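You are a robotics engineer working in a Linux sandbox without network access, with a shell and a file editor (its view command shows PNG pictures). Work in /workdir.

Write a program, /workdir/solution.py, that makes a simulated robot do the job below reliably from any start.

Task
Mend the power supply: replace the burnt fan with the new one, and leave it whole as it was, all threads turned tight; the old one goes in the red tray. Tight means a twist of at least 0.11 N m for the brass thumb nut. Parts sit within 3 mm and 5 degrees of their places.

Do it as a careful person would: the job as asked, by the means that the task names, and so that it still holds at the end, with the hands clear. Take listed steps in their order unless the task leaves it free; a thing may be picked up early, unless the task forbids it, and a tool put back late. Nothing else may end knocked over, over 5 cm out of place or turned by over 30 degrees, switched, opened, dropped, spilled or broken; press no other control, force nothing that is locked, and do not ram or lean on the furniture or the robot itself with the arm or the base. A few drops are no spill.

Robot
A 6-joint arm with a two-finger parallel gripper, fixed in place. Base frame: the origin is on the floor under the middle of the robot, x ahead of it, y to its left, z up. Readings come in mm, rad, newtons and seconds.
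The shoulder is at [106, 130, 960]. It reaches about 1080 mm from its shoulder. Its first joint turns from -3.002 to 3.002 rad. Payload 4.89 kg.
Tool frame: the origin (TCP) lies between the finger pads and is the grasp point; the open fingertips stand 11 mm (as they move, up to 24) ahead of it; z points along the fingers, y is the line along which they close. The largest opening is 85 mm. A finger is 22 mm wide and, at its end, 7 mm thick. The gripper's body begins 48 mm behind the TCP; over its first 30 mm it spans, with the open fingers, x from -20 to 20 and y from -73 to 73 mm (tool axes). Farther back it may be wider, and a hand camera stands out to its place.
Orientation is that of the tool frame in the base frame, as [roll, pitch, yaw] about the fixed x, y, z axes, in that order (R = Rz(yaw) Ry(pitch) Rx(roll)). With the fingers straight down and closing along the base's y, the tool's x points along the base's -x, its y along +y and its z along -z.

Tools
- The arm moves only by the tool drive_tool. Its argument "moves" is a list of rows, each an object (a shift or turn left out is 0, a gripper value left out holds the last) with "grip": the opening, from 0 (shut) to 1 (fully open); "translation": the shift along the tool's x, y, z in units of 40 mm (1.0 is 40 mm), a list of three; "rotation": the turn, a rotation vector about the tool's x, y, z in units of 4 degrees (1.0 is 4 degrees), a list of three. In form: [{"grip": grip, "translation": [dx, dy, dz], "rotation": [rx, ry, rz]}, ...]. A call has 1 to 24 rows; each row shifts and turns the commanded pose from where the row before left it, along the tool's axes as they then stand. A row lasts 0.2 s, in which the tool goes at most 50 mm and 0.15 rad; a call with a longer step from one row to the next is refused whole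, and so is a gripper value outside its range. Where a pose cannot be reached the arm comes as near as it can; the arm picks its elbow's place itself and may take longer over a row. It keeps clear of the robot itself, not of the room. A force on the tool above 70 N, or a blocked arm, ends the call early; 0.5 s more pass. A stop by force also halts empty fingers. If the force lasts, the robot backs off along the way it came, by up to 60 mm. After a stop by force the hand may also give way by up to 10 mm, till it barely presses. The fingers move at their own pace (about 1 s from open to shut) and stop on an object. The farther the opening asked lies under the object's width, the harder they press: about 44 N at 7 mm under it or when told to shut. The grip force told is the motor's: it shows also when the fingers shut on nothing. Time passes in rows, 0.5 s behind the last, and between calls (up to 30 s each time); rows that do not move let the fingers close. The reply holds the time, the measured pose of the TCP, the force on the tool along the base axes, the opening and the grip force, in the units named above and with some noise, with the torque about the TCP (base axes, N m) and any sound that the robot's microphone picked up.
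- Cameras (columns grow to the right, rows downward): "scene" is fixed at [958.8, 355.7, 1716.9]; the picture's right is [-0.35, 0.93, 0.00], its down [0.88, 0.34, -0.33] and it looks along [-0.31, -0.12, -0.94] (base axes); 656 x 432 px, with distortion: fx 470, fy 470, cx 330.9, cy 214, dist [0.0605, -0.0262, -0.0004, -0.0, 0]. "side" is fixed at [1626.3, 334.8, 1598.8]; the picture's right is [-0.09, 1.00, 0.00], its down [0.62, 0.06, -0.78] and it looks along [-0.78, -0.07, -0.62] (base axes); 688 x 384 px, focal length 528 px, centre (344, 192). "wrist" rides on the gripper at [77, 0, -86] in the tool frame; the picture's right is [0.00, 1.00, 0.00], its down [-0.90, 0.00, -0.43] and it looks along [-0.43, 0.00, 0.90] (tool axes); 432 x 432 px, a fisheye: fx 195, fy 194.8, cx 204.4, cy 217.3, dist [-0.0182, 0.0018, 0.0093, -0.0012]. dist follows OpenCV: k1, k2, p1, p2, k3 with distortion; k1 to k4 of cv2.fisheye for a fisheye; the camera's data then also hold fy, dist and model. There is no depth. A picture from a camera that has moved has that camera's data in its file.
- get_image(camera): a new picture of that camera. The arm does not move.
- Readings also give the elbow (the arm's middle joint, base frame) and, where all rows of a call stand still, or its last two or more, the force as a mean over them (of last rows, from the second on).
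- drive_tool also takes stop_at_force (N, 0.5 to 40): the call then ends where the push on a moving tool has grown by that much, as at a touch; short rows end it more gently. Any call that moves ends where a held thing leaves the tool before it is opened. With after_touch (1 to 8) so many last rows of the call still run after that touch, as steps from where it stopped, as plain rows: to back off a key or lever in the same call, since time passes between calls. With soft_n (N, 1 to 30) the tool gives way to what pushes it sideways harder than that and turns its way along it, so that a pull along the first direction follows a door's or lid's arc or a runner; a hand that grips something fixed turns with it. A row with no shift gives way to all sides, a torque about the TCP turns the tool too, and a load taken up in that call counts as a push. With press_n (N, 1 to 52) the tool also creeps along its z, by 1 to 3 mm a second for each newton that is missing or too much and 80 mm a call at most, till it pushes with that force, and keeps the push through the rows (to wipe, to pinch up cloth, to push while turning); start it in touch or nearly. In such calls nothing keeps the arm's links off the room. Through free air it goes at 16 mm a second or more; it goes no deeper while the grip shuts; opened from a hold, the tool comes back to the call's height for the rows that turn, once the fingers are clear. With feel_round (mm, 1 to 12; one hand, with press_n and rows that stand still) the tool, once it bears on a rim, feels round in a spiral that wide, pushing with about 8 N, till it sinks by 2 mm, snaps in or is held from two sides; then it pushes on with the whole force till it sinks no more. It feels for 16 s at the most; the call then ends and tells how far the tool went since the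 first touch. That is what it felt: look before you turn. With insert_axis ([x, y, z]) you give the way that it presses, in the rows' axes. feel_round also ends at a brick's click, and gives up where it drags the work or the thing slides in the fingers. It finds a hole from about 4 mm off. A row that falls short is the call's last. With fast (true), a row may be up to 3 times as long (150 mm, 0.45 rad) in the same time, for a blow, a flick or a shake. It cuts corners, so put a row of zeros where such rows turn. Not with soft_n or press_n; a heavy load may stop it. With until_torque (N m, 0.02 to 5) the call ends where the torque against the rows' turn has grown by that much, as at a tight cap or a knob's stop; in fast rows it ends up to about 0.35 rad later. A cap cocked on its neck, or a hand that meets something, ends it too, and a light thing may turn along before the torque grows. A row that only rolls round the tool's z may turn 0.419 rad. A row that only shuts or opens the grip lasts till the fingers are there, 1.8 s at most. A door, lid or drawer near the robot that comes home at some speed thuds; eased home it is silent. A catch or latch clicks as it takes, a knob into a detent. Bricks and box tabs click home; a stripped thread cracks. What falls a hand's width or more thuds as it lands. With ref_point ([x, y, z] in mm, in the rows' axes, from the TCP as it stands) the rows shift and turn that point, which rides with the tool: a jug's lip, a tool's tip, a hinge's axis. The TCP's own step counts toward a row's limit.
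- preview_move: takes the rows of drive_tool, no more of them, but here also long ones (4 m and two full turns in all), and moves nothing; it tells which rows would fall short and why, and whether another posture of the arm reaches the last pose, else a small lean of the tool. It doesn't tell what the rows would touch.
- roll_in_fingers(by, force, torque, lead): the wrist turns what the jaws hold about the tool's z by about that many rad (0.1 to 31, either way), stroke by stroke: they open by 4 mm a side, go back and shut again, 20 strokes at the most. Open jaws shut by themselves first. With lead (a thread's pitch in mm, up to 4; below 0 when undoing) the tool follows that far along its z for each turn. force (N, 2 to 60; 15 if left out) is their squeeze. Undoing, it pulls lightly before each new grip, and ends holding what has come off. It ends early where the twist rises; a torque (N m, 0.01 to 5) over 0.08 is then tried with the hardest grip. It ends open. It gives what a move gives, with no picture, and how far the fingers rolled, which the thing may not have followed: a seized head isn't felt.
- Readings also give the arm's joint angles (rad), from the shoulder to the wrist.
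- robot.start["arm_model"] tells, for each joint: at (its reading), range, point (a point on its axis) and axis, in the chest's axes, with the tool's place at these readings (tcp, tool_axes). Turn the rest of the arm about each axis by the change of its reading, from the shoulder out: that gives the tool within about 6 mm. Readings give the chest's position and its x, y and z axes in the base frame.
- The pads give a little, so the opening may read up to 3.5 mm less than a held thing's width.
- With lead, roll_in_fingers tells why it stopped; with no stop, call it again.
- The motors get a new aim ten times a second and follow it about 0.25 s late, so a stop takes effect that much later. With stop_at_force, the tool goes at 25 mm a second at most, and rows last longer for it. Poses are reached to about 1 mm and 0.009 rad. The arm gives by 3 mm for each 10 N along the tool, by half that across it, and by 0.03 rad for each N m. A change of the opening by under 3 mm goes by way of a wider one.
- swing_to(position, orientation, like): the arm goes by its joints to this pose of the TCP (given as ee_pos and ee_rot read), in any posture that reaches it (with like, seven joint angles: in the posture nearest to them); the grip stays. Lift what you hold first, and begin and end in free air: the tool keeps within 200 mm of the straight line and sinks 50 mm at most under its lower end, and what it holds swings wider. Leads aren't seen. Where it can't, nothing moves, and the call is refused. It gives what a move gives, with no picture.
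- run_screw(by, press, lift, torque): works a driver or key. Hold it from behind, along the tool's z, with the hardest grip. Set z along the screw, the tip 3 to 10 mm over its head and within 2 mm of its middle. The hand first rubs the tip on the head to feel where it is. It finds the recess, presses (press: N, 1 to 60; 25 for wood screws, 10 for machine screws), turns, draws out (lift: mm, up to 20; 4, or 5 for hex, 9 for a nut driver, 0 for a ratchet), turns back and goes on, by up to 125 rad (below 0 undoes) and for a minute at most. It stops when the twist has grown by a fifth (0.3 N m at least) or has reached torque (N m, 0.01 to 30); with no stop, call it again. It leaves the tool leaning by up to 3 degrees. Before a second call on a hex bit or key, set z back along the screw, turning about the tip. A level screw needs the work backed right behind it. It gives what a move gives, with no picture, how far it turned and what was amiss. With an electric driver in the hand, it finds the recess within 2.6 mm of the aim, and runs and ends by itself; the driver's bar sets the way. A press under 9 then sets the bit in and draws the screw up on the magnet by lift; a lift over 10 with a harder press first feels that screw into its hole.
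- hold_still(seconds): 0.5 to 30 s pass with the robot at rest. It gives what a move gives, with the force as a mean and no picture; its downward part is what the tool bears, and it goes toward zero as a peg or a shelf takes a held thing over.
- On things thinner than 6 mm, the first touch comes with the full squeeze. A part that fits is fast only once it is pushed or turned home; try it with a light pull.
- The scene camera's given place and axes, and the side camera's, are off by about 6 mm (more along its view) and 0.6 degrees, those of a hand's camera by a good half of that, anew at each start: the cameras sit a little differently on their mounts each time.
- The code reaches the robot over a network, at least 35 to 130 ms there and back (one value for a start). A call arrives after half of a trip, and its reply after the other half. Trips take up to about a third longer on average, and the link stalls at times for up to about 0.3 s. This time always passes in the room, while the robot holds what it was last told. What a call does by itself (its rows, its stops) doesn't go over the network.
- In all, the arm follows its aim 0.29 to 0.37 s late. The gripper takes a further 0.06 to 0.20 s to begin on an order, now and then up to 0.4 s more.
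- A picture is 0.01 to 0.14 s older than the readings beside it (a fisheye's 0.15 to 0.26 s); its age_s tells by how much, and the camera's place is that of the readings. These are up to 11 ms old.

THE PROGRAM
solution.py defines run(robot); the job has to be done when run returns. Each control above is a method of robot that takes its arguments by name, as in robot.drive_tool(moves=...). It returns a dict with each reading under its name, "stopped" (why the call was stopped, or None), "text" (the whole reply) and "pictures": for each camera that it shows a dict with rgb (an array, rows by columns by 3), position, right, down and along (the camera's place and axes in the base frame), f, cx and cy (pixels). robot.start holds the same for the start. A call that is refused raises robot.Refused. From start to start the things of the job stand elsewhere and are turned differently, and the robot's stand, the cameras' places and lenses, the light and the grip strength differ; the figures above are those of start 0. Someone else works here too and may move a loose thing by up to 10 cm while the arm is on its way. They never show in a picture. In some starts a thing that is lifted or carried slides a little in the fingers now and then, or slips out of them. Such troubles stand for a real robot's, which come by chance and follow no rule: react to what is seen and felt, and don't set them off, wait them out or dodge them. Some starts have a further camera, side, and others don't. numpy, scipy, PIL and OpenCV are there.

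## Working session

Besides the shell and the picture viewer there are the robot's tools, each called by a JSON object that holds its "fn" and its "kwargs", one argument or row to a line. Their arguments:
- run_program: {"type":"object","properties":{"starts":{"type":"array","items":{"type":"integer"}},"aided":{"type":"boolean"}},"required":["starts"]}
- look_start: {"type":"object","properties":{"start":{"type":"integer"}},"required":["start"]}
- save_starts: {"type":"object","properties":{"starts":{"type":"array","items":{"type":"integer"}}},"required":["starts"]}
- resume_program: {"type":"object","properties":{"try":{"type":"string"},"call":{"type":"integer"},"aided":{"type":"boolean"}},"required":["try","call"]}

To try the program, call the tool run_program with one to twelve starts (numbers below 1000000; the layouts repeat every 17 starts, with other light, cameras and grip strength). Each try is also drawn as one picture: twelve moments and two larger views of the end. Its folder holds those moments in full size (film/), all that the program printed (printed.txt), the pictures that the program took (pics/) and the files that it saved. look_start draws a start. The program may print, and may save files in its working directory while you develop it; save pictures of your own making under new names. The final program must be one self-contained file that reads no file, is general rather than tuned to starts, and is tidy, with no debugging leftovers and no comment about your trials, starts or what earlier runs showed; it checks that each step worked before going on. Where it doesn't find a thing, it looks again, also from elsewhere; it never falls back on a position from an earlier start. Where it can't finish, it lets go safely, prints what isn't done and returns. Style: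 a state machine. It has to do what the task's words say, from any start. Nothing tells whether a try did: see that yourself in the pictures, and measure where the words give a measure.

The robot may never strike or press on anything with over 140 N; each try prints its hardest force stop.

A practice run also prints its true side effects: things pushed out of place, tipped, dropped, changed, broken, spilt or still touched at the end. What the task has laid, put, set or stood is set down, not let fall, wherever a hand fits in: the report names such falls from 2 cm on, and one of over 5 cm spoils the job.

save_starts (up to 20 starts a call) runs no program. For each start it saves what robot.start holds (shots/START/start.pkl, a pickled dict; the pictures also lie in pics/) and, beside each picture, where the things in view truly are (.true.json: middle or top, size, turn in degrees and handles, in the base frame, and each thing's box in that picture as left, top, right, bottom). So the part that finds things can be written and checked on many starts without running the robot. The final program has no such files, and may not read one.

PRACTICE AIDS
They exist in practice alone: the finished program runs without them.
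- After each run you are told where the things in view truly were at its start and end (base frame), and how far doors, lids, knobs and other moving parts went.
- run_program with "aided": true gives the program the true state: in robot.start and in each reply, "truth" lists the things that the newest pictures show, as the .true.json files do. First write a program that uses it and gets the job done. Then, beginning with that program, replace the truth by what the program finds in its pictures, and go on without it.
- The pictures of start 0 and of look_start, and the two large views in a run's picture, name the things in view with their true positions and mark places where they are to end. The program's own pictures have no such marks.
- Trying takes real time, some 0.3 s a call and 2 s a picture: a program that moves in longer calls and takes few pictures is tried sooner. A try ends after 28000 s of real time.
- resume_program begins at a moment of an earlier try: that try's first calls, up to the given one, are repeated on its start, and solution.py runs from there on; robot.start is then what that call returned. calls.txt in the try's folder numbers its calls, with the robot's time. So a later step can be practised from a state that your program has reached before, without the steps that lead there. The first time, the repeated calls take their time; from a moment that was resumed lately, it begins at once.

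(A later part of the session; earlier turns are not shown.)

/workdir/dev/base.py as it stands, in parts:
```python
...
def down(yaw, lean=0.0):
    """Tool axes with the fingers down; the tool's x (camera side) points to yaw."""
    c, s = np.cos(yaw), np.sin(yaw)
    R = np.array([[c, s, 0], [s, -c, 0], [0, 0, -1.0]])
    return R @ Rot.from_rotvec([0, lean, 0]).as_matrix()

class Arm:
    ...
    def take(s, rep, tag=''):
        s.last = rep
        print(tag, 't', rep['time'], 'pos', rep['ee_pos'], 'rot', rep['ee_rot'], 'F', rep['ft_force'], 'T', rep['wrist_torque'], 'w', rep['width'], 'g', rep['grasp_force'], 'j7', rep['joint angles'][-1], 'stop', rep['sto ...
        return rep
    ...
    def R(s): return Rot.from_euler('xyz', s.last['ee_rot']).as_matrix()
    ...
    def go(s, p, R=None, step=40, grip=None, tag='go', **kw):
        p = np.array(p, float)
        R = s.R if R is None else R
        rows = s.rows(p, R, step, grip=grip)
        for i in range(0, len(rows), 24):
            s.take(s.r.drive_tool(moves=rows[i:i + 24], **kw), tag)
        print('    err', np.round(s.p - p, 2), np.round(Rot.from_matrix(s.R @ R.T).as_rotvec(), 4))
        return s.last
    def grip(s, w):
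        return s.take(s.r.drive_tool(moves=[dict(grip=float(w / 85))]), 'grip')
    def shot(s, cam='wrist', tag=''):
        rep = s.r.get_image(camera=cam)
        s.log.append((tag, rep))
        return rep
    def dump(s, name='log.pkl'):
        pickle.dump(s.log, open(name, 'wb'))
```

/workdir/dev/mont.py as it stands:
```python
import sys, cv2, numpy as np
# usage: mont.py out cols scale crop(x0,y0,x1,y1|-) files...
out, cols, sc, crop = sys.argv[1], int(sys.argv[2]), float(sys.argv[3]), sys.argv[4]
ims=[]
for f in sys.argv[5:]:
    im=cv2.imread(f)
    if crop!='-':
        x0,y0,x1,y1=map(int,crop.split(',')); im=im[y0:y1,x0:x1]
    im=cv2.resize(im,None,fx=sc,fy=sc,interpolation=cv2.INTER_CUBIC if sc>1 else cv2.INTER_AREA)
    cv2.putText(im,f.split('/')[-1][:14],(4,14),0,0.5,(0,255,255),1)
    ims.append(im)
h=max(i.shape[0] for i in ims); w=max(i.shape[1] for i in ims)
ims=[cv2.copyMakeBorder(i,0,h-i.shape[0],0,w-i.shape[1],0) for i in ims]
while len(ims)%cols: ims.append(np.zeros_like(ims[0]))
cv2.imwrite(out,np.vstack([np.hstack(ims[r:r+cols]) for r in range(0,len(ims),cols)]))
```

```bash
cd /workdir; cat >> dev/base.py <<'E'
    def fine(s, p, R=None, tol=0.45, n=8):
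        p = np.array(p, float)
        for i in range(n):
            e = p - s.p
            if np.linalg.norm(e[:2]) < tol and abs(e[2]) < 0.8: break
            s.last = s.r.drive_tool(moves=[dict(translation=list(map(float, s.R.T @ e * 0.7 / 40)))])
        print('fine', i, np.round(s.p - p, 2))
    def truth(s, *names):
        for t in s.last['truth']:
            if any(n in t['name'] for n in names): print('   TRUE', t['name'], t.get('centre'), t.get('yaw'), t.get('tilt'), t.get('foot_top_z'))
def brief(rep):
    skip = ('time', 'ee_', 'ft_', 'wrist_t', 'width', 'grasp_f', 'joint', 'elbow', 'chest')
    print('   >>', ' | '.join(l for l in rep['text'].split('\n') if not l.startswith(skip)), [k for k in rep if not k.startswith(skip)])
E
cat > dev/e3.py <<'E'
def run(robot):
    a = Arm(robot)
    for k in range(5):
        rep = a.take(robot.roll_in_fingers(by=-12.57, lead=-0.8), 'roll'); brief(rep)
        a.shot(); a.truth('nut')
        if rep['width'] < 18: break
    p = a.p
    a.go(p + [0, 0, 12], step=4)
    a.shot(); a.truth('nut')
    a.go(p + [0, 0, 30], step=4)
    a.shot(); a.truth('nut')
    a.dump()
E
cat dev/base.py dev/e3.py > solution.py; tail -3 runs/003_start0/calls.txt
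```

```text
90 113.5 s get_image
91 140.1 s roll_in_fingers
92 140.2 s get_image
```

{"fn": "resume_program", "kwargs": {
  "try": "003_start0",
  "call": 91,
  "aided": true
}}

```text
start 0: the program ran to its end; ended at 305 s after 10 calls; force stops 0; side effects: psu nut1 is still touched; picture: runs/004_start0/film.png
truly, at the start (base frame, mm): power supply module middle [739.0, 479.0, 791.0], turned -21.0 degrees; new fan middle [584.0, 534.0, 760.0], turned -41.0 degrees; blue fan guard middle [779.0, 464.0, 822.0], turned -21.0 degrees; brass thumb nut middle [753.0, 453.0, 832.0], turned -21.0 degrees; brass thumb nut middle [804.0, 476.0, 832.0], turned -21.0 degrees; burnt fan middle [779.0, 464.0, 808.0], turned -21.0 degrees; red tray top [881.0, 386.0, 754.0], turned -50.0 degrees
truly, at the end (base frame, mm): power supply module middle [739.0, 479.0, 791.0], turned -21.0 degrees; new fan middle [584.0, 534.0, 760.0], turned -41.0 degrees; blue fan guard middle [779.0, 464.0, 822.0], turned -21.0 degrees; brass thumb nut middle [753.0, 454.0, 870.0], turned -1.0 degrees; brass thumb nut middle [804.0, 475.0, 832.0], turned -21.0 degrees; burnt fan middle [779.0, 464.0, 808.0], turned -21.0 degrees; red tray top [881.0, 386.0, 754.0], turned -50.0 degrees; red tray middle [881.0, 386.0, 761.0], turned -50.0 degrees; iron cord middle [892.0, 650.0, 755.0]; solder reel middle [823.0, 713.0, 761.0], turned 45.0 degrees; soldering iron middle [793.0, 787.0, 789.0], turned 45.0 degrees; soldering station plug middle [1068.0, 524.0, 792.0], turned -45.0 degrees; soldering station cord middle [1039.0, 599.0, 765.0]; iron stand middle [802.0, 795.0, 779.0], turned -45.0 degrees; brass wool tip cleaner middle [896.0, 787.0, 763.0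], turned -45.0 degrees; station power switch middle [1049.0, 747.0, 809.0], turned to -12.0 degrees (shut -12.0, open 12.0)
truly, parts that move: station power switch turns from -12 (shut) to 12 (open) degrees: -12 at the start, -12 to -12 on the way, -12 at the end; top grey drawer unit drawer slides from 0 (shut) to 455 (open) mm: 0 at the start, 0 to 0 on the way, 0 at the end
roll t 203.9 pos [753.8, 452.4, 854.9] rot [-3.131, 0.003, -0.368] F [0.5, -0.1, -0.3] T [-0.04, -0.01, -0.04] w 23.2 g 0.1 j7 -2.361 stop None []
   >> mean force: [-0.04, 0.09, -0.13] | fingers rolled: -12.566 | strokes: 5 ['stopped', 'text', 'mean force', 'fingers rolled', 'strokes', 'truth', 'pictures']
   TRUE brass thumb nut [753.0, 452.0, 834.0] -21.0 0 [828.0, 840.0]
   TRUE brass thumb nut [804.0, 475.0, 832.0] -21.0 0 [826.0, 838.0]
roll t 268.5 pos [752.0, 452.5, 856.9] rot [-3.138, 0.007, -0.358] F [-0.5, -0.2, -0.6] T [-0.04, 0.01, 0.01] w 23.2 g 0.0 j7 -2.368 stop None []
   >> mean force: [-0.08, 0.01, -0.11] | fingers rolled: -12.566 | strokes: 5 ['stopped', 'text', 'mean force', 'fingers rolled', 'strokes', 'truth', 'pictures']
   TRUE brass thumb nut [753.0, 452.0, 835.0] -21.0 0 [829.0, 841.0]
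   TRUE brass thumb nut [804.0, 475.0, 832.0] -21.0 0 [826.0, 838.0]
roll t 301.1 pos [753.7, 453.0, 863.0] rot [3.138, 0.007, -0.007] F [-0.5, -0.9, 0.8] T [0.0, 0.01, 0.01] w 15.0 g 43.5 j7 -2.717 stop it has come off its thread and is still held []
   >> fingers rolled: -6.632 | strokes: 3 | stopped: it has come off its thread and is still held ['stopped', 'text', 'fingers rolled', 'strokes', 'truth', 'pictures']
   TRUE brass thumb nut [753.0, 453.0, 841.0] -1.0 0 [835.0, 847.0]
   TRUE brass thumb nut [804.0, 475.0, 832.0] -21.0 0 [826.0, 838.0]
go t 302.7 pos [752.9, 451.9, 875.8] rot [3.138, 0.007, -0.007] F [0.5, -0.3, 0.0] T [-0.01, 0.01, -0.05] w 15.0 g 43.4 j7 -2.719 stop None []
    err [-0.8 -1.1  0.8] [0. 0. 0.]
   TRUE brass thumb nut [753.0, 452.0, 854.0] -1.0 0 [848.0, 860.0]
   TRUE brass thumb nut [804.0, 475.0, 832.0] -21.0 0 [826.0, 838.0]
go t 304.6 pos [753.4, 453.8, 892.2] rot [3.138, 0.007, -0.007] F [0.2, -0.1, -0.3] T [-0.02, 0.04, 0.0] w 15.0 g 43.8 j7 -2.717 stop None []
    err [-0.3  0.8 -0.8] [0. 0. 0.]
   TRUE brass thumb nut [753.0, 454.0, 870.0] -1.0 0 [864.0, 876.0]
   TRUE brass thumb nut [804.0, 475.0, 832.0] -21.0 0 [826.0, 838.0]
```

```bash
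cd /workdir; P=runs/004_start0/pics; ls $P | grep wrist.png; python3 dev/mont.py v/a.png 3 3.5 130,170,290,330 $(ls $P/*wrist.png | tail -6)
```

```text
114_wrist.png
117_wrist.png
120_wrist.png
122_wrist.png
124_wrist.png
```

View /workdir/v/a.png

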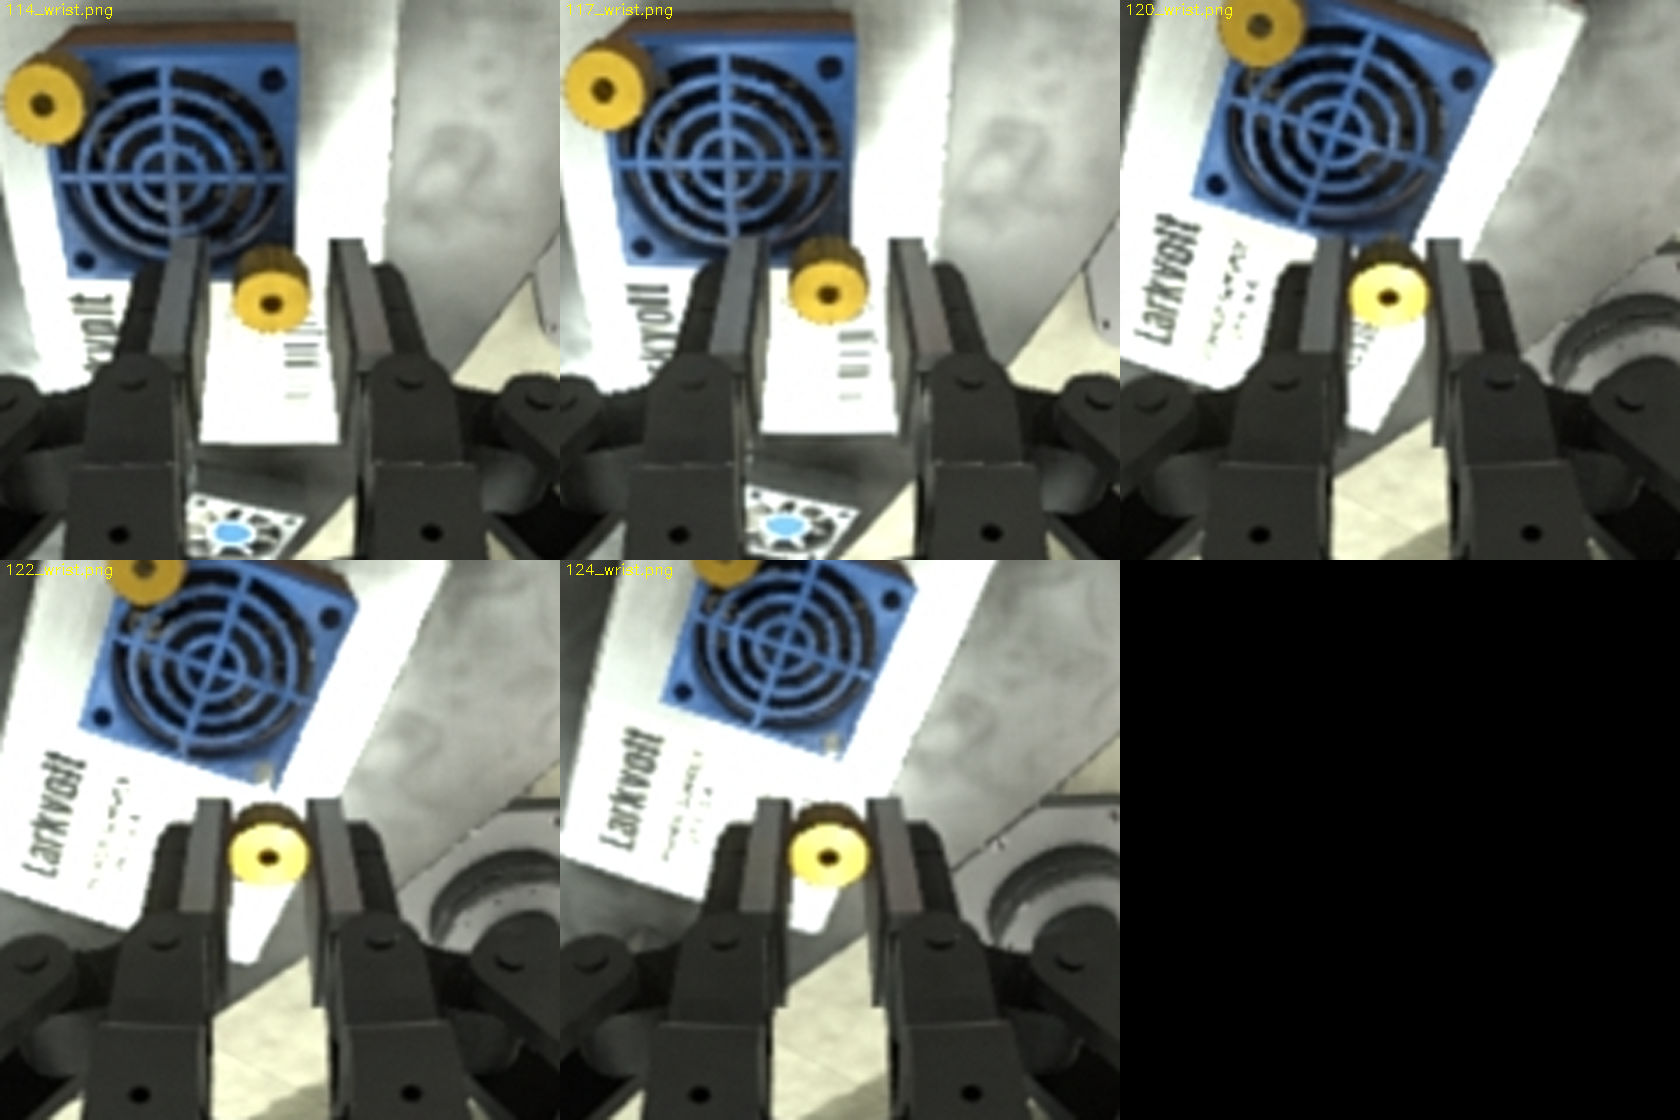

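```bash
cd /workdir
python3 - <<'E'
s=open('/workdir/dev/base.py').read()
s=s.replace("""        print(tag, 't', rep['time'], 'pos',""","""        if tag != 'go' or rep['stopped']: print(tag, 't', rep['time'], 'pos',""")
s=s.replace("""        print('    err', np.round(s.p - p, 2), np.round(Rot.from_matrix(s.R @ R.T).as_rotvec(), 4))""","""        if np.linalg.norm(s.p - p) > 4: print('    err', p, np.round(s.p - p, 2), np.round(Rot.from_matrix(s.R @ R.T).as_rotvec(), 4))""")
s=s.replace("        s.log.append((tag, rep))","        s.log.append((tag, rep, {k: v for k, v in s.last.items() if k != 'pictures'}))")
s=s.replace("    def fine(s,","""    def turn(s, yaw):
        cur = np.arctan2(s.R[1, 0], s.R[0, 0]); j = s.last['joint angles'][-1]
        d = (yaw - cur + np.pi) % (2 * np.pi) - np.pi
        if abs(j - d) > 3.0: d -= np.sign(d) * 2 * np.pi
        n = int(np.ceil(abs(d) / 0.4))
        if n: s.take(s.r.drive_tool(moves=[dict(rotation=[0, 0, float(-np.degrees(d) / n / 4)])] * n), 'go')
    def touch(s, dist, f=3, **kw):
        n = int(np.ceil(dist / 1.0)); st = dist / min(n, 24)
        s.take(s.r.drive_tool(moves=[dict(translation=list(map(float, s.R.T @ [0, 0, -st / 40])))] * min(n, 24), stop_at_force=f, **kw), 'touch')
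    def fine(s,""")
open('/workdir/dev/base.py','w').write(s)
E
cat > dev/e4.py <<'E'
def run(robot):
    a = Arm(robot)
    c = np.array([778.6, 464.1, 0]); y = np.radians(-21)
    ex = np.array([np.cos(y), np.sin(y), 0]); ey = np.array([-np.sin(y), np.cos(y), 0]); ez = np.array([0, 0, 1.])
    R = down(np.pi + y)
    P = lambda u, v, z: c + u * ex + v * ey + z * ez
    a.turn(np.pi + y)
    a.go(P(-20, -20, 880), R)
    a.go(P(-60, -30, 880), R); a.go(P(-60, -30, 830), R, step=10); a.touch(14)
    a.grip(30); a.go(P(-60, -30, 880), R, step=20); a.shot(tag='nut on psu')
    a.go(P(20, 20, 880), R); a.go(P(20, 20, 852), R, step=10); a.fine(P(20, 20, 852))
    rep = a.take(robot.roll_in_fingers(by=-31, lead=-0.7), 'roll'); brief(rep)
    rep = a.take(robot.roll_in_fingers(by=-31, lead=-0.7), 'roll'); brief(rep)
    a.go(a.p + [0, 0, 20], step=5)
    a.turn(np.pi + y)
    a.go(P(-60, 30, 880), R); a.go(P(-60, 30, 830), R, step=10); a.touch(14)
    a.grip(30); a.go(P(-60, 30, 880), R, step=20); a.grip(64)
    a.go(P(0, 0, 880), R); a.shot(tag='guard'); a.truth('nut', 'guard', 'power s')
    a.go(P(0, 0, 840.5), R, step=10); a.fine(P(0, 0, 840.5)); a.grip(0); a.shot(tag='guard held')
    a.go(a.p + [0, 0, 25], step=3); a.shot(tag='guard held'); a.truth('guard', 'burnt')
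    a.go(P(-20, -100, 870), R); a.go(P(-20, -100, 782), R, step=10); a.touch(14); a.grip(64)
    a.go(P(-20, -100, 820), R, step=10); a.shot(tag='guard on table')
    a.go(P(-20, -100, 880), R); a.go(P(0, 0, 880), R); a.shot(tag='burnt'); a.go(P(0, 0, 850), R); a.shot(tag='burnt')
    a.go(P(0, 0, 824), R, step=10); a.fine(P(0, 0, 824)); a.grip(0)
    a.go(a.p + [0, 0, 45], step=3); a.take(a.last, 'lifted'); a.shot(tag='burnt held'); a.truth('burnt', 'power s')
    t = np.array([878, 385, 0]); Rt = down(np.pi + np.radians(-50))
    a.go(t + 865 * ez, Rt); a.go(t + 790 * ez, Rt, step=10); a.touch(18); a.grip(62); a.go(t + 850 * ez, Rt, step=10); a.shot(tag='tray'); a.truth('burnt')
    a.go(P(0, 0, 880), R); a.shot(tag='bare'); a.go(P(0, 0, 858), R); a.shot(tag='bare')
    a.go(P(0, 0, 870), R); a.turn(y + np.pi / 2); a.shot(tag='bare'); a.turn(y + np.pi); a.turn(y + 1.5 * np.pi); a.shot(tag='bare')
    f = np.array([584, 534, 0.]); Rf = down(np.pi + np.radians(-41))
    a.go(f + 880 * ez, Rf); a.go(f + 800 * ez, Rf, step=20); a.shot(tag='new')
    a.go(f + 776 * ez, Rf, step=10); a.fine(f + 776 * ez); a.grip(0); a.shot(tag='new held')
    a.go(f + 880 * ez, Rf, step=20); a.go(P(0, 0, 880), R); a.shot(tag='new held'); a.go(P(0, 0, 864), R, step=10); a.fine(P(0, 0, 864)); a.shot(tag='new held')
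    a.truth('fan', 'power s')
    a.dump()
E
cat dev/base.py dev/e4.py > solution.py; tail -3 runs/004_start0/calls.txt
```

```text
99 302.8 s get_image
100 304.6 s drive_tool
101 304.7 s get_image
```

{"fn": "resume_program", "kwargs": {
  "try": "004_start0",
  "call": 100,
  "aided": true
}}

```text
start 0: the program ran to its end; ended at 559 s after 92 calls; force stops 1, the hardest at 85 N; side effects: psu nut1 on the floor; psu fan is still touched; picture: runs/005_start0/film.png
truly, at the start (base frame, mm): power supply module middle [739.0, 479.0, 791.0], turned -21.0 degrees; new fan middle [584.0, 534.0, 760.0], turned -41.0 degrees; blue fan guard middle [779.0, 464.0, 822.0], turned -21.0 degrees; brass thumb nut middle [753.0, 453.0, 832.0], turned -21.0 degrees; brass thumb nut middle [804.0, 476.0, 832.0], turned -21.0 degrees; burnt fan middle [779.0, 464.0, 808.0], turned -21.0 degrees; red tray top [881.0, 386.0, 754.0], turned -50.0 degrees
truly, at the end (base frame, mm): power supply module middle [691.0, 411.0, 791.0], turned -40.0 degrees; new fan middle [778.0, 464.0, 847.0], turned -21.0 degrees; blue fan guard middle [725.0, 376.0, 822.0], turned -22.0 degrees; brass thumb nut middle [88.0, 1395.0, 8.0], turned 131.0 degrees; brass thumb nut middle [751.0, 387.0, 835.0], turned 179.0 degrees; burnt fan middle [723.0, 383.0, 808.0], turned -40.0 degrees; red tray top [885.0, 387.0, 754.0], turned -50.0 degrees; red tray middle [885.0, 387.0, 761.0], turned -50.0 degrees; iron cord middle [892.0, 650.0, 755.0]; solder reel middle [823.0, 713.0, 761.0], turned 45.0 degrees; soldering station plug middle [1068.0, 524.0, 792.0], turned -45.0 degrees; soldering station cord middle [1039.0, 599.0, 765.0]; soldering iron middle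 [793.0, 787.0, 789.0], turned 45.0 degrees; iron stand middle [802.0, 795.0, 779.0], turned -45.0 degrees; brass wool tip cleaner middle [896.0, 787.0, 763.0], turned -45.0 degrees; station power switch middle [1049.0, 747.0, 809.0], turned to -12.0 degrees (shut -12.0, open 12.0)
truly, parts that move: station power switch turns from -12 (shut) to 12 (open) degrees: -12 at the start, -12 to -12 on the way, -12 at the end; temperature dial turns from -125 (shut) to 125 (open) degrees: -125 at the start, -125 to -125 on the way, -125 at the end
82.        ] [ 1.51 -1.91 56.8 ] [ 0.0088 -0.0205 -0.0029]
touch t 484.9 pos [725.8, 376.0, 840.5] rot [3.128, 0.016, 2.772] F [-2.8, -1.8, -1.9] T [-0.06, 0.08, 0.0] w 50.0 g 42.8 j7 0.709 stop stopped in row 4: the force on the tool changed by as much as was asked; the commanded pose now lies on the row's line, as far along as the tool got []
grip t 487.5 pos [725.7, 376.0, 841.7] rot [3.128, 0.016, 2.772] F [-1.0, -1.0, 0.3] T [-0.02, 0.0, 0.01] w 63.4 g 0.0 j7 0.707 stop None []
    err [724.09159652 377.90931634 820.        ] [ 3.41  4.99 10.3 ] [ 0.0214 -0.0157 -0.004 ]
go t 491.2 pos [721.8, 378.7, 842.2] rot [-3.133, -0.012, 2.779] F [-0.3, 1.1, -2.1] T [-0.03, 0.01, 0.02] w 63.7 g 0.1 j7 0.707 stop stopped in row 2: the held thing left the tool; the commanded pose is now the measured one []
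    err [724.09159652 377.90931634 880.        ] [ -2.29   0.79 -37.8 ] [-0.0037  0.0143  0.004 ]
fine 7 [-0.3 -0.4  0.1]
grip t 505.6 pos [778.1, 463.9, 824.0] rot [3.138, -0.002, 2.772] F [0.3, -0.3, -0.9] T [0.0, 0.02, -0.03] w 0.0 g 33.7 j7 0.785 stop None []
lifted t 509.4 pos [779.3, 462.9, 868.7] rot [3.138, -0.002, 2.772] F [-0.9, 0.9, 0.2] T [0.03, 0.01, 0.01] w 0.0 g 33.4 j7 0.784 stop None []
   TRUE power supply module [691.0, 411.0, 791.0] -40.0 0 [750.0, 833.0]
   TRUE burnt fan [723.0, 383.0, 808.0] -40.0 0 [798.0, 818.0]
   TRUE station power switch [1049.0, 747.0, 809.0] None None None
touch t 517.9 pos [878.6, 383.5, 777.6] rot [-3.135, 0.0, 2.272] F [-0.7, 0.8, 0.7] T [0.01, -0.02, 0.02] w 0.0 g 33.8 j7 1.161 stop stopped in row 18: the force on the tool changed by as much as was asked; the commanded pose now lies on the row's line, as far along as the tool got []
grip t 519.9 pos [878.6, 382.9, 777.6] rot [-3.133, 0.0, 2.272] F [-0.3, 0.1, 0.1] T [-0.02, 0.0, -0.02] w 62.5 g 0.1 j7 1.159 stop None []
   TRUE burnt fan [723.0, 383.0, 808.0] -40.0 0 [798.0, 818.0]
fine 4 [ 0.1 -0.3  0. ]
grip t 545.4 pos [584.1, 533.6, 776.2] rot [-3.138, 0.002, 2.426] F [0.4, 0.0, 0.8] T [0.02, 0.02, 0.0] w 50.0 g 42.6 j7 1.33 stop None []
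    err [778.6 464.1 880. ] [-2.1 -2.2  3.6] [ 0.0099 -0.0038 -0.0021]
fine 7 [-0.4  0.  -0.7]
   TRUE power supply module [691.0, 411.0, 791.0] -40.0 0 [750.0, 833.0]
   TRUE new fan [778.0, 464.0, 847.0] -21.0 0 [837.0, 857.0]
   TRUE blue fan guard [725.0, 376.0, 822.0] -22.0 0 [818.0, 826.0]
   TRUE burnt fan [723.0, 383.0, 808.0] -40.0 0 [798.0, 818.0]
   TRUE station power switch [1049.0, 747.0, 809.0] None None None
```

```bash
cd /workdir; cut -c1-230 runs/005_start0/printed.txt | head -24
```

```text
touch t 313.8 pos [711.2, 458.2, 826.2] rot [3.136, -0.003, 2.777] F [0.3, -0.5, -0.7] T [0.03, 0.0, 0.01] w 15.0 g 43.9 j7 0.808 stop stopped in row 7: the force on the tool changed by as much as was asked; the commanded pose now
grip t 315.3 pos [711.3, 458.3, 826.2] rot [3.136, -0.003, 2.777] F [0.6, -0.4, 0.7] T [0.0, 0.0, 0.0] w 30.4 g 0.0 j7 0.808 stop None []
fine 2 [ 0.06 -0.4   0.  ]
roll t 391.7 pos [804.0, 475.3, 854.2] rot [3.14, 0.005, -0.013] F [-0.2, -0.2, -0.5] T [-0.02, 0.04, -0.01] w 23.0 g 0.0 j7 -2.714 stop None []
   >> mean force: [0.0, 0.05, 0.0] | fingers rolled: -16.057 | strokes: 6 ['stopped', 'text', 'mean force', 'fingers rolled', 'strokes', 'truth', 'pictures']
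roll t 455.6 pos [804.9, 474.5, 855.8] rot [3.135, -0.006, -0.014] F [0.4, 0.2, -0.4] T [0.0, 0.02, 0.0] w 23.0 g 0.1 j7 -2.71 stop None []
   >> mean force: [-0.14, 0.43, -0.06] | fingers rolled: -12.566 | strokes: 5 ['stopped', 'text', 'mean force', 'fingers rolled', 'strokes', 'truth', 'pictures']
touch t 466.0 pos [734.7, 514.2, 822.1] rot [3.142, 0.0, 2.773] F [0.4, 0.2, 0.6] T [-0.01, 0.0, 0.04] w 23.0 g 0.1 j7 0.86 stop stopped in row 11: the force on the tool changed by as much as was asked; the commanded pose now lies
grip t 467.2 pos [734.7, 514.2, 822.1] rot [3.142, 0.0, 2.773] F [0.0, 0.9, 0.2] T [0.0, -0.02, -0.01] w 30.6 g 0.2 j7 0.86 stop None []
grip t 470.3 pos [734.3, 513.0, 880.4] rot [-3.141, 0.0, 2.782] F [0.4, 0.1, 0.2] T [0.01, -0.05, 0.02] w 64.3 g 0.1 j7 0.85 stop None []
   TRUE power supply module [740.0, 478.0, 791.0] -21.0 0 [750.0, 833.0]
   TRUE blue fan guard [779.0, 463.0, 822.0] -21.0 0 [818.0, 826.0]
   TRUE brass thumb nut [711.0, 458.0, 804.0] 158.0 0 [798.0, 810.0]
   TRUE brass thumb nut [805.0, 475.0, 835.0] 179.0 0 [829.0, 841.0]
   TRUE station power switch [1049.0, 747.0, 809.0] None None None
fine 1 [-0.3 -0.3  0.5]
grip t 476.6 pos [778.3, 463.7, 841.2] rot [3.142, 0.0, 2.775] F [0.5, 0.2, 2.9] T [-0.03, -0.01, 0.05] w 50.0 g 43.2 j7 0.782 stop None []
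   TRUE blue fan guard [779.0, 464.0, 844.0] -21.0 0 [840.0, 848.0]
   TRUE burnt fan [782.0, 463.0, 824.0] -22.0 9 [810.0, 838.0]
go t 483.5 pos [725.6, 376.0, 838.8] rot [3.126, 0.016, 2.772] F [-3.2, -1.6, 0.3] T [-0.06, 0.04, -0.05] w 50.0 g 43.0 j7 0.709 stop stopped in row 9: the force on the tool passed its limit at 85 N (the readings are from after th
    err [724.09159652 377.90931634 782.        ] [ 1.51 -1.91 56.8 ] [ 0.0088 -0.0205 -0.0029]
touch t 484.9 pos [725.8, 376.0, 840.5] rot [3.128, 0.016, 2.772] F [-2.8, -1.8, -1.9] T [-0.06, 0.08, 0.0] w 50.0 g 42.8 j7 0.709 stop stopped in row 4: the force on the tool changed by as much as was asked; the commanded pose no
grip t 487.5 pos [725.7, 376.0, 841.7] rot [3.128, 0.016, 2.772] F [-1.0, -1.0, 0.3] T [-0.02, 0.0, 0.01] w 63.4 g 0.0 j7 0.707 stop None []
    err [724.09159652 377.90931634 820.        ] [ 3.41  4.99 10.3 ] [ 0.0214 -0.0157 -0.004 ]
```

View /workdir/runs/005_start0/film.png

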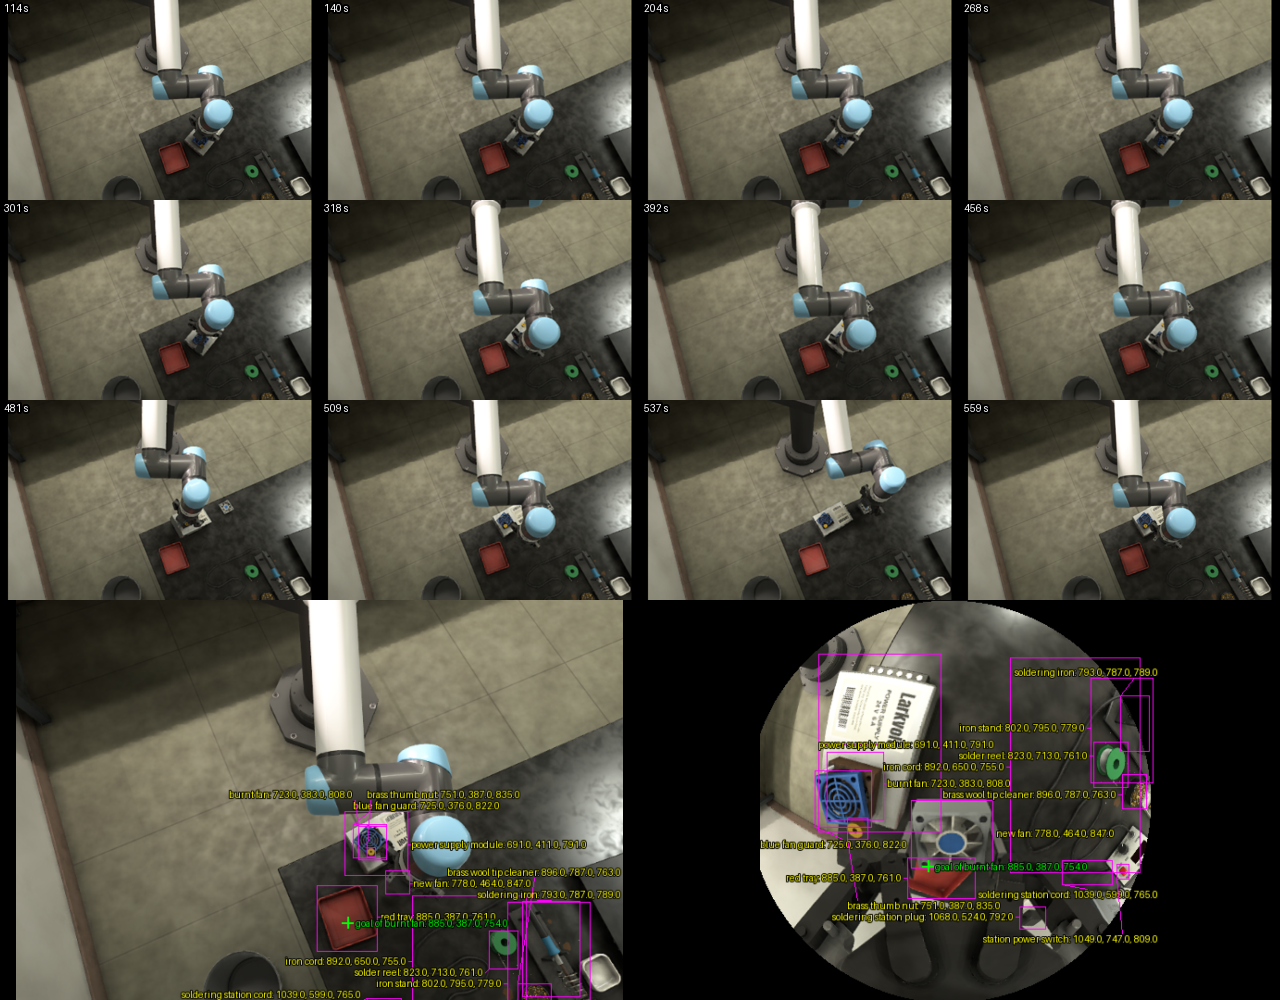

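```bash
cd /workdir
python3 - <<'E'
s=open('/workdir/dev/e4.py').read()
old=s[s.index("    rep = a.take(robot.roll_in_fingers(by=-31"):s.index("    a.go(a.p + [0, 0, 20], step=5)")]
new='''    def spin(to, lead=0.0, **kw):
        d = to - a.last['joint angles'][-1]
        n = int(np.ceil(abs(d) / 0.41))
        a.take(robot.drive_tool(moves=[dict(rotation=[0, 0, float(np.degrees(d) / n / 4)], translation=[0, 0, float(lead * d / 2 / np.pi / n / 40)])] * n, **kw), 'spin')
    for k in range(4):
        spin(2.9); a.grip(11); spin(-2.9, 0.7); a.grip(24)
    a.shot(); a.truth('nut', 'power su')
    for k in range(3):
        rep = a.take(robot.roll_in_fingers(by=-31, lead=-0.7), 'roll'); brief(rep)
        if rep['stopped']: break
    assert 'come off' in rep['stopped']
'''
s=s.replace(old,new)
open('/workdir/dev/e4.py','w').write(s)
s=open('/workdir/dev/base.py').read()
s=s.replace("'stop', rep['stopped'], list(rep.get('pictures', {})))","'stop', str(rep['stopped'])[:60])").replace("'rot', rep['ee_rot'], ","")
open('/workdir/dev/base.py','w').write(s)
E
cat dev/base.py dev/e4.py > solution.py
```

```text
(no output)
```

{"fn": "resume_program", "kwargs": {
  "try": "004_start0",
  "call": 100,
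  "aided": true
}}

```text
start 0: the program ran to its end; ended at 541 s after 101 calls; force stops 0; side effects: psu fan is still touched; picture: runs/006_start0/film.png
truly, at the start (base frame, mm): power supply module middle [739.0, 479.0, 791.0], turned -21.0 degrees; new fan middle [584.0, 534.0, 760.0], turned -41.0 degrees; blue fan guard middle [779.0, 464.0, 822.0], turned -21.0 degrees; brass thumb nut middle [753.0, 453.0, 832.0], turned -21.0 degrees; brass thumb nut middle [804.0, 476.0, 832.0], turned -21.0 degrees; burnt fan middle [779.0, 464.0, 808.0], turned -21.0 degrees; red tray top [881.0, 386.0, 754.0], turned -50.0 degrees
truly, at the end (base frame, mm): power supply module middle [739.0, 478.0, 791.0], turned -21.0 degrees; new fan middle [779.0, 464.0, 848.0], turned -21.0 degrees; blue fan guard middle [724.0, 378.0, 754.0], turned -21.0 degrees; brass thumb nut middle [711.0, 458.0, 804.0], turned 158.0 degrees; brass thumb nut middle [734.0, 515.0, 804.0], turned -165.0 degrees; burnt fan middle [879.0, 384.0, 764.0], turned -50.0 degrees; red tray top [881.0, 386.0, 754.0], turned -50.0 degrees; red tray middle [881.0, 386.0, 761.0], turned -50.0 degrees; iron cord middle [892.0, 650.0, 755.0]; solder reel middle [823.0, 713.0, 761.0], turned 45.0 degrees; soldering station plug middle [1068.0, 524.0, 792.0], turned -45.0 degrees; soldering station cord middle [1039.0, 599.0, 765.0]; soldering iron middle [793.0, 787.0, 789.0], turned 45.0 degrees; iron stand middle [802.0, 795.0, 779.0], turned -45.0 degrees; brass wool tip cleaner middle [896.0, 787.0, 763.0], turned -45.0 degrees; station power switch middle [1049.0, 747.0, 809.0], turned to -12.0 degrees (shut -12.0, open 12.0)
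truly, parts that move: station power switch turns from -12 (shut) to 12 (open) degrees: -12 at the start, -12 to -12 on the way, -12 at the end; temperature dial turns from -125 (shut) to 125 (open) degrees: -125 at the start, -125 to -125 on the way, -125 at the end
rip t 458.8 pos [731.1, 514.5, 879.9] F [0.1, 0.5, 0.0] T [0.02, -0.02, -0.01] w 63.5 g 0.0 j7 0.867 stop None
   TRUE power supply module [739.0, 478.0, 791.0] -21.0 0 [750.0, 833.0]
   TRUE blue fan guard [778.0, 463.0, 822.0] -21.0 0 [818.0, 826.0]
   TRUE brass thumb nut [711.0, 458.0, 804.0] 158.0 0 [798.0, 810.0]
   TRUE brass thumb nut [734.0, 515.0, 804.0] -165.0 0 [798.0, 810.0]
   TRUE station power switch [1049.0, 747.0, 809.0] None None None
fine 3 [0.  0.  0.4]
grip t 467.4 pos [778.5, 463.6, 841.1] F [0.8, 0.0, 3.3] T [-0.03, 0.04, 0.05] w 49.9 g 42.6 j7 0.787 stop None
   TRUE blue fan guard [778.0, 464.0, 847.0] -21.0 0 [843.0, 851.0]
   TRUE burnt fan [778.0, 463.0, 808.0] -21.0 0 [798.0, 818.0]
touch t 477.1 pos [724.3, 378.6, 776.5] F [-0.3, -1.4, -0.1] T [0.05, -0.01, -0.03] w 49.9 g 42.9 j7 0.714 stop stopped in row 9: the force on the tool changed by as much a
grip t 478.6 pos [724.4, 378.6, 777.0] F [0.1, 0.1, 1.8] T [0.03, -0.05, 0.04] w 63.7 g 0.1 j7 0.712 stop None
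fine 1 [ 0.2 -0.2 -0.5]
grip t 489.2 pos [778.6, 463.8, 823.9] F [-0.6, -1.8, 0.5] T [0.0, -0.01, -0.04] w 50.1 g 42.7 j7 0.78 stop None
lifted t 493.0 pos [778.8, 462.1, 869.8] F [-0.2, 0.4, -0.9] T [-0.02, 0.01, 0.03] w 50.1 g 41.9 j7 0.777 stop None
   TRUE power supply module [739.0, 478.0, 791.0] -21.0 0 [750.0, 833.0]
   TRUE burnt fan [778.0, 462.0, 854.0] -21.0 0 [844.0, 864.0]
   TRUE station power switch [1049.0, 747.0, 809.0] None None None
    err [878. 385. 865.] [-0.4  2.7 -4.3] [0.0005 0.0025 0.0001]
    err [878. 385. 790.] [0.2 0.3 4.3] [0.0012 0.0017 0.0001]
touch t 501.6 pos [879.1, 383.6, 780.1] F [-0.3, -0.5, 0.1] T [-0.03, 0.04, 0.0] w 50.1 g 42.9 j7 1.161 stop stopped in row 18: the force on the tool changed by as much 
grip t 503.0 pos [878.2, 383.1, 780.1] F [0.8, -0.5, -0.4] T [-0.01, -0.01, -0.01] w 61.7 g 0.0 j7 1.161 stop None
   TRUE burnt fan [879.0, 384.0, 764.0] -50.0 0 [754.0, 774.0]
fine 7 [ 0.6 -0.4  0.1]
grip t 532.2 pos [584.6, 533.6, 776.3] F [0.3, 0.4, 0.4] T [-0.01, -0.02, 0.0] w 49.8 g 43.0 j7 1.332 stop None
    err [778.6 464.1 880. ] [ 0.9 -0.4 -4. ] [-0.0017 -0.009  -0.0001]
fine 3 [ 0.3 -0.3 -0.1]
   TRUE power supply module [739.0, 478.0, 791.0] -21.0 0 [750.0, 833.0]
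   TRUE new fan [779.0, 464.0, 847.0] -21.0 0 [837.0, 858.0]
   TRUE blue fan guard [724.0, 378.0, 754.0] -21.0 0 [750.0, 758.0]
   TRUE burnt fan [879.0, 384.0, 764.0] -50.0 0 [754.0, 774.0]
   TRUE station power switch [1049.0, 747.0, 809.0] None None None
```

```bash
cd /workdir; cut -c1-200 runs/006_start0/printed.txt | head -36
```

```text
touch t 313.9 pos [711.4, 457.8, 826.2] F [0.4, -0.3, -0.5] T [0.03, 0.0, 0.01] w 15.0 g 43.9 j7 0.806 stop stopped in row 7: the force on the tool changed by as much a
grip t 315.3 pos [711.4, 457.8, 826.1] F [0.6, -0.4, 0.7] T [0.0, 0.0, 0.0] w 30.4 g 0.0 j7 0.806 stop None
fine 0 [-0.14 -0.1  -0.5 ]
spin t 322.0 pos [803.6, 473.9, 852.1] F [-0.5, -0.2, 0.3] T [-0.01, -0.02, -0.01] w 30.4 g 0.2 j7 2.896 stop None
grip t 324.1 pos [803.4, 474.2, 852.1] F [-0.1, -0.2, 0.7] T [0.03, 0.01, -0.01] w 16.0 g 25.2 j7 2.897 stop None
spin t 327.9 pos [803.0, 474.3, 852.4] F [-3.5, 0.7, 2.2] T [0.11, 0.09, -0.01] w 16.0 g 25.2 j7 -2.904 stop None
grip t 330.3 pos [803.0, 474.4, 852.4] F [-0.1, 0.3, 0.9] T [-0.01, 0.04, -0.01] w 24.1 g 0.0 j7 -2.908 stop None
spin t 334.1 pos [804.5, 474.2, 850.6] F [0.0, -0.6, 0.5] T [0.01, -0.05, -0.02] w 24.1 g 0.0 j7 2.904 stop None
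grip t 335.5 pos [804.1, 474.6, 850.7] F [-1.0, 2.6, 0.1] T [0.06, 0.0, 0.02] w 15.7 g 20.5 j7 2.906 stop None
spin t 339.4 pos [804.1, 474.5, 851.2] F [0.7, -0.4, -0.3] T [0.04, -0.01, 0.0] w 15.7 g 21.0 j7 -2.899 stop None
grip t 340.6 pos [804.1, 474.5, 851.3] F [-0.1, -1.6, -0.3] T [-0.02, 0.02, 0.01] w 23.8 g 0.1 j7 -2.899 stop None
spin t 344.4 pos [805.0, 474.1, 851.2] F [-0.1, 0.8, 0.9] T [-0.02, 0.01, -0.02] w 23.8 g 0.1 j7 2.896 stop None
grip t 346.6 pos [804.7, 474.6, 851.3] F [0.2, 0.3, 0.1] T [-0.02, 0.0, -0.03] w 15.6 g 22.5 j7 2.897 stop None
spin t 350.4 pos [804.7, 474.5, 852.2] F [0.3, 2.0, 3.4] T [0.01, -0.02, 0.03] w 15.6 g 22.0 j7 -2.897 stop None
grip t 351.8 pos [804.6, 474.5, 851.0] F [-0.4, -0.2, 0.0] T [-0.03, -0.02, 0.01] w 24.5 g 0.0 j7 -2.899 stop None
spin t 355.6 pos [804.6, 474.8, 851.7] F [0.5, -0.2, 0.3] T [0.02, 0.02, 0.0] w 24.5 g 0.0 j7 2.896 stop None
grip t 357.8 pos [804.6, 474.8, 851.6] F [0.4, -0.5, -0.1] T [-0.03, -0.08, 0.01] w 15.1 g 22.9 j7 2.896 stop None
spin t 361.6 pos [804.7, 474.6, 852.2] F [1.0, -2.2, 1.4] T [-0.06, 0.01, -0.01] w 15.1 g 22.9 j7 -2.897 stop None
grip t 362.9 pos [804.1, 474.5, 851.7] F [-0.2, -0.2, -0.2] T [-0.04, -0.03, -0.02] w 24.7 g 0.0 j7 -2.899 stop None
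   TRUE power supply module [739.0, 478.0, 791.0] -21.0 0 [750.0, 833.0]
   TRUE brass thumb nut [711.0, 458.0, 804.0] 158.0 0 [798.0, 810.0]
   TRUE brass thumb nut [804.0, 474.0, 834.0] -133.0 0 [828.0, 840.0]
roll t 426.2 pos [804.4, 474.2, 853.6] F [-0.5, -0.7, 1.2] T [0.01, 0.01, 0.03] w 23.4 g 0.0 j7 -2.721 stop None
   >> mean force: [0.03, 0.16, 0.14] | fingers rolled: -12.392 | strokes: 5 ['stopped', 'text', 'mean force', 'fingers rolled', 'strokes', 'truth', 'pictures']
roll t 444.1 pos [804.0, 474.7, 859.2] F [0.7, -0.8, -0.1] T [0.0, -0.02, -0.01] w 15.1 g 43.7 j7 -2.721 stop it has come off its thread and is still held
   >> fingers rolled: -3.142 | strokes: 2 | stopped: it has come off its thread and is still held ['stopped', 'text', 'fingers rolled', 'strokes', 'truth', 'pictures']
touch t 454.3 pos [734.0, 515.3, 822.3] F [0.5, 0.6, 0.3] T [-0.01, 0.03, -0.01] w 15.1 g 43.7 j7 0.866 stop stopped in row 9: the force on the tool changed by as much a
grip t 455.7 pos [733.9, 515.3, 822.3] F [0.2, -0.2, -0.8] T [0.0, 0.01, 0.03] w 30.1 g 0.1 j7 0.857 stop None
grip t 458.8 pos [731.1, 514.5, 879.9] F [0.1, 0.5, 0.0] T [0.02, -0.02, -0.01] w 63.5 g 0.0 j7 0.867 stop None
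   TRUE power supply module [739.0, 478.0, 791.0] -21.0 0 [750.0, 833.0]
   TRUE blue fan guard [778.0, 463.0, 822.0] -21.0 0 [818.0, 826.0]
   TRUE brass thumb nut [711.0, 458.0, 804.0] 158.0 0 [798.0, 810.0]
   TRUE brass thumb nut [734.0, 515.0, 804.0] -165.0 0 [798.0, 810.0]
   TRUE station power switch [1049.0, 747.0, 809.0] None None None
fine 3 [0.  0.  0.4]
grip t 467.4 pos [778.5, 463.6, 841.1] F [0.8, 0.0, 3.3] T [-0.03, 0.04, 0.05] w 49.9 g 42.6 j7 0.787 stop None
```

```bash
cd /workdir
cat > dev/cam.py <<'E'
import numpy as np, cv2, pickle
from scipy.spatial.transform import Rotation as Rot
def project(pic, P):
    M = np.array([pic['right'], pic['down'], pic['along']])
    q = (P - pic['position']) @ M.T
    k = pic.get('dist'); fy = pic.get('fy', pic['f'])
    if pic.get('model') == 'fisheye':
        r = np.hypot(q[..., 0], q[..., 1]) + 1e-9; t = np.arctan2(r, q[..., 2]); t2 = t * t
        d = t * (1 + t2 * (k[0] + t2 * (k[1] + t2 * (k[2] + t2 * k[3])))) / r
        x, y = q[..., 0] * d, q[..., 1] * d
    else:
        x, y = q[..., 0] / q[..., 2], q[..., 1] / q[..., 2]
        if k is not None:
            r2 = x * x + y * y; g = 1 + r2 * (k[0] + r2 * (k[1] + r2 * k[4]))
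            x, y = x * g + 2 * k[2] * x * y + k[3] * (r2 + 2 * x * x), y * g + k[2] * (r2 + 2 * y * y) + 2 * k[3] * x * y
    return np.stack([pic['f'] * x + pic['cx'], fy * y + pic['cy']], -1)
def ortho(pic, c, yaw, half, res):
    u = np.arange(-half, half + 1e-6, res); U, V = np.meshgrid(u, -u)
    P = np.array(c) + U[..., None] * [np.cos(yaw), np.sin(yaw), 0] + V[..., None] * [-np.sin(yaw), np.cos(yaw), 0]
    m = project(pic, P).astype(np.float32)
    return cv2.remap(pic['rgb'], m[..., 0], m[..., 1], cv2.INTER_CUBIC)
E
python3 - <<'E'
import sys; sys.path.insert(0,'dev')
from cam import *
L=pickle.load(open('runs/006_start0/log.pkl','rb'))
ims=[]
for i,(t,r,l) in enumerate(L):
    if t in ('guard held','guard on table','burnt','burnt held','tray','bare','new held','nut on psu'):
        im=cv2.resize(r['pictures']['wrist']['rgb'][110:330,95:315,::-1],None,fx=2,fy=2,interpolation=cv2.INTER_CUBIC)
        cv2.putText(im,f'{i} {t}',(4,14),0,0.5,(0,255,255),1); ims.append(im)
print(len(ims))
while len(ims)%4: ims.append(ims[0]*0)
cv2.imwrite('v/a.png',np.vstack([np.hstack(ims[r:r+4]) for r in range(0,len(ims),4)]))
E
```

```text
15
```

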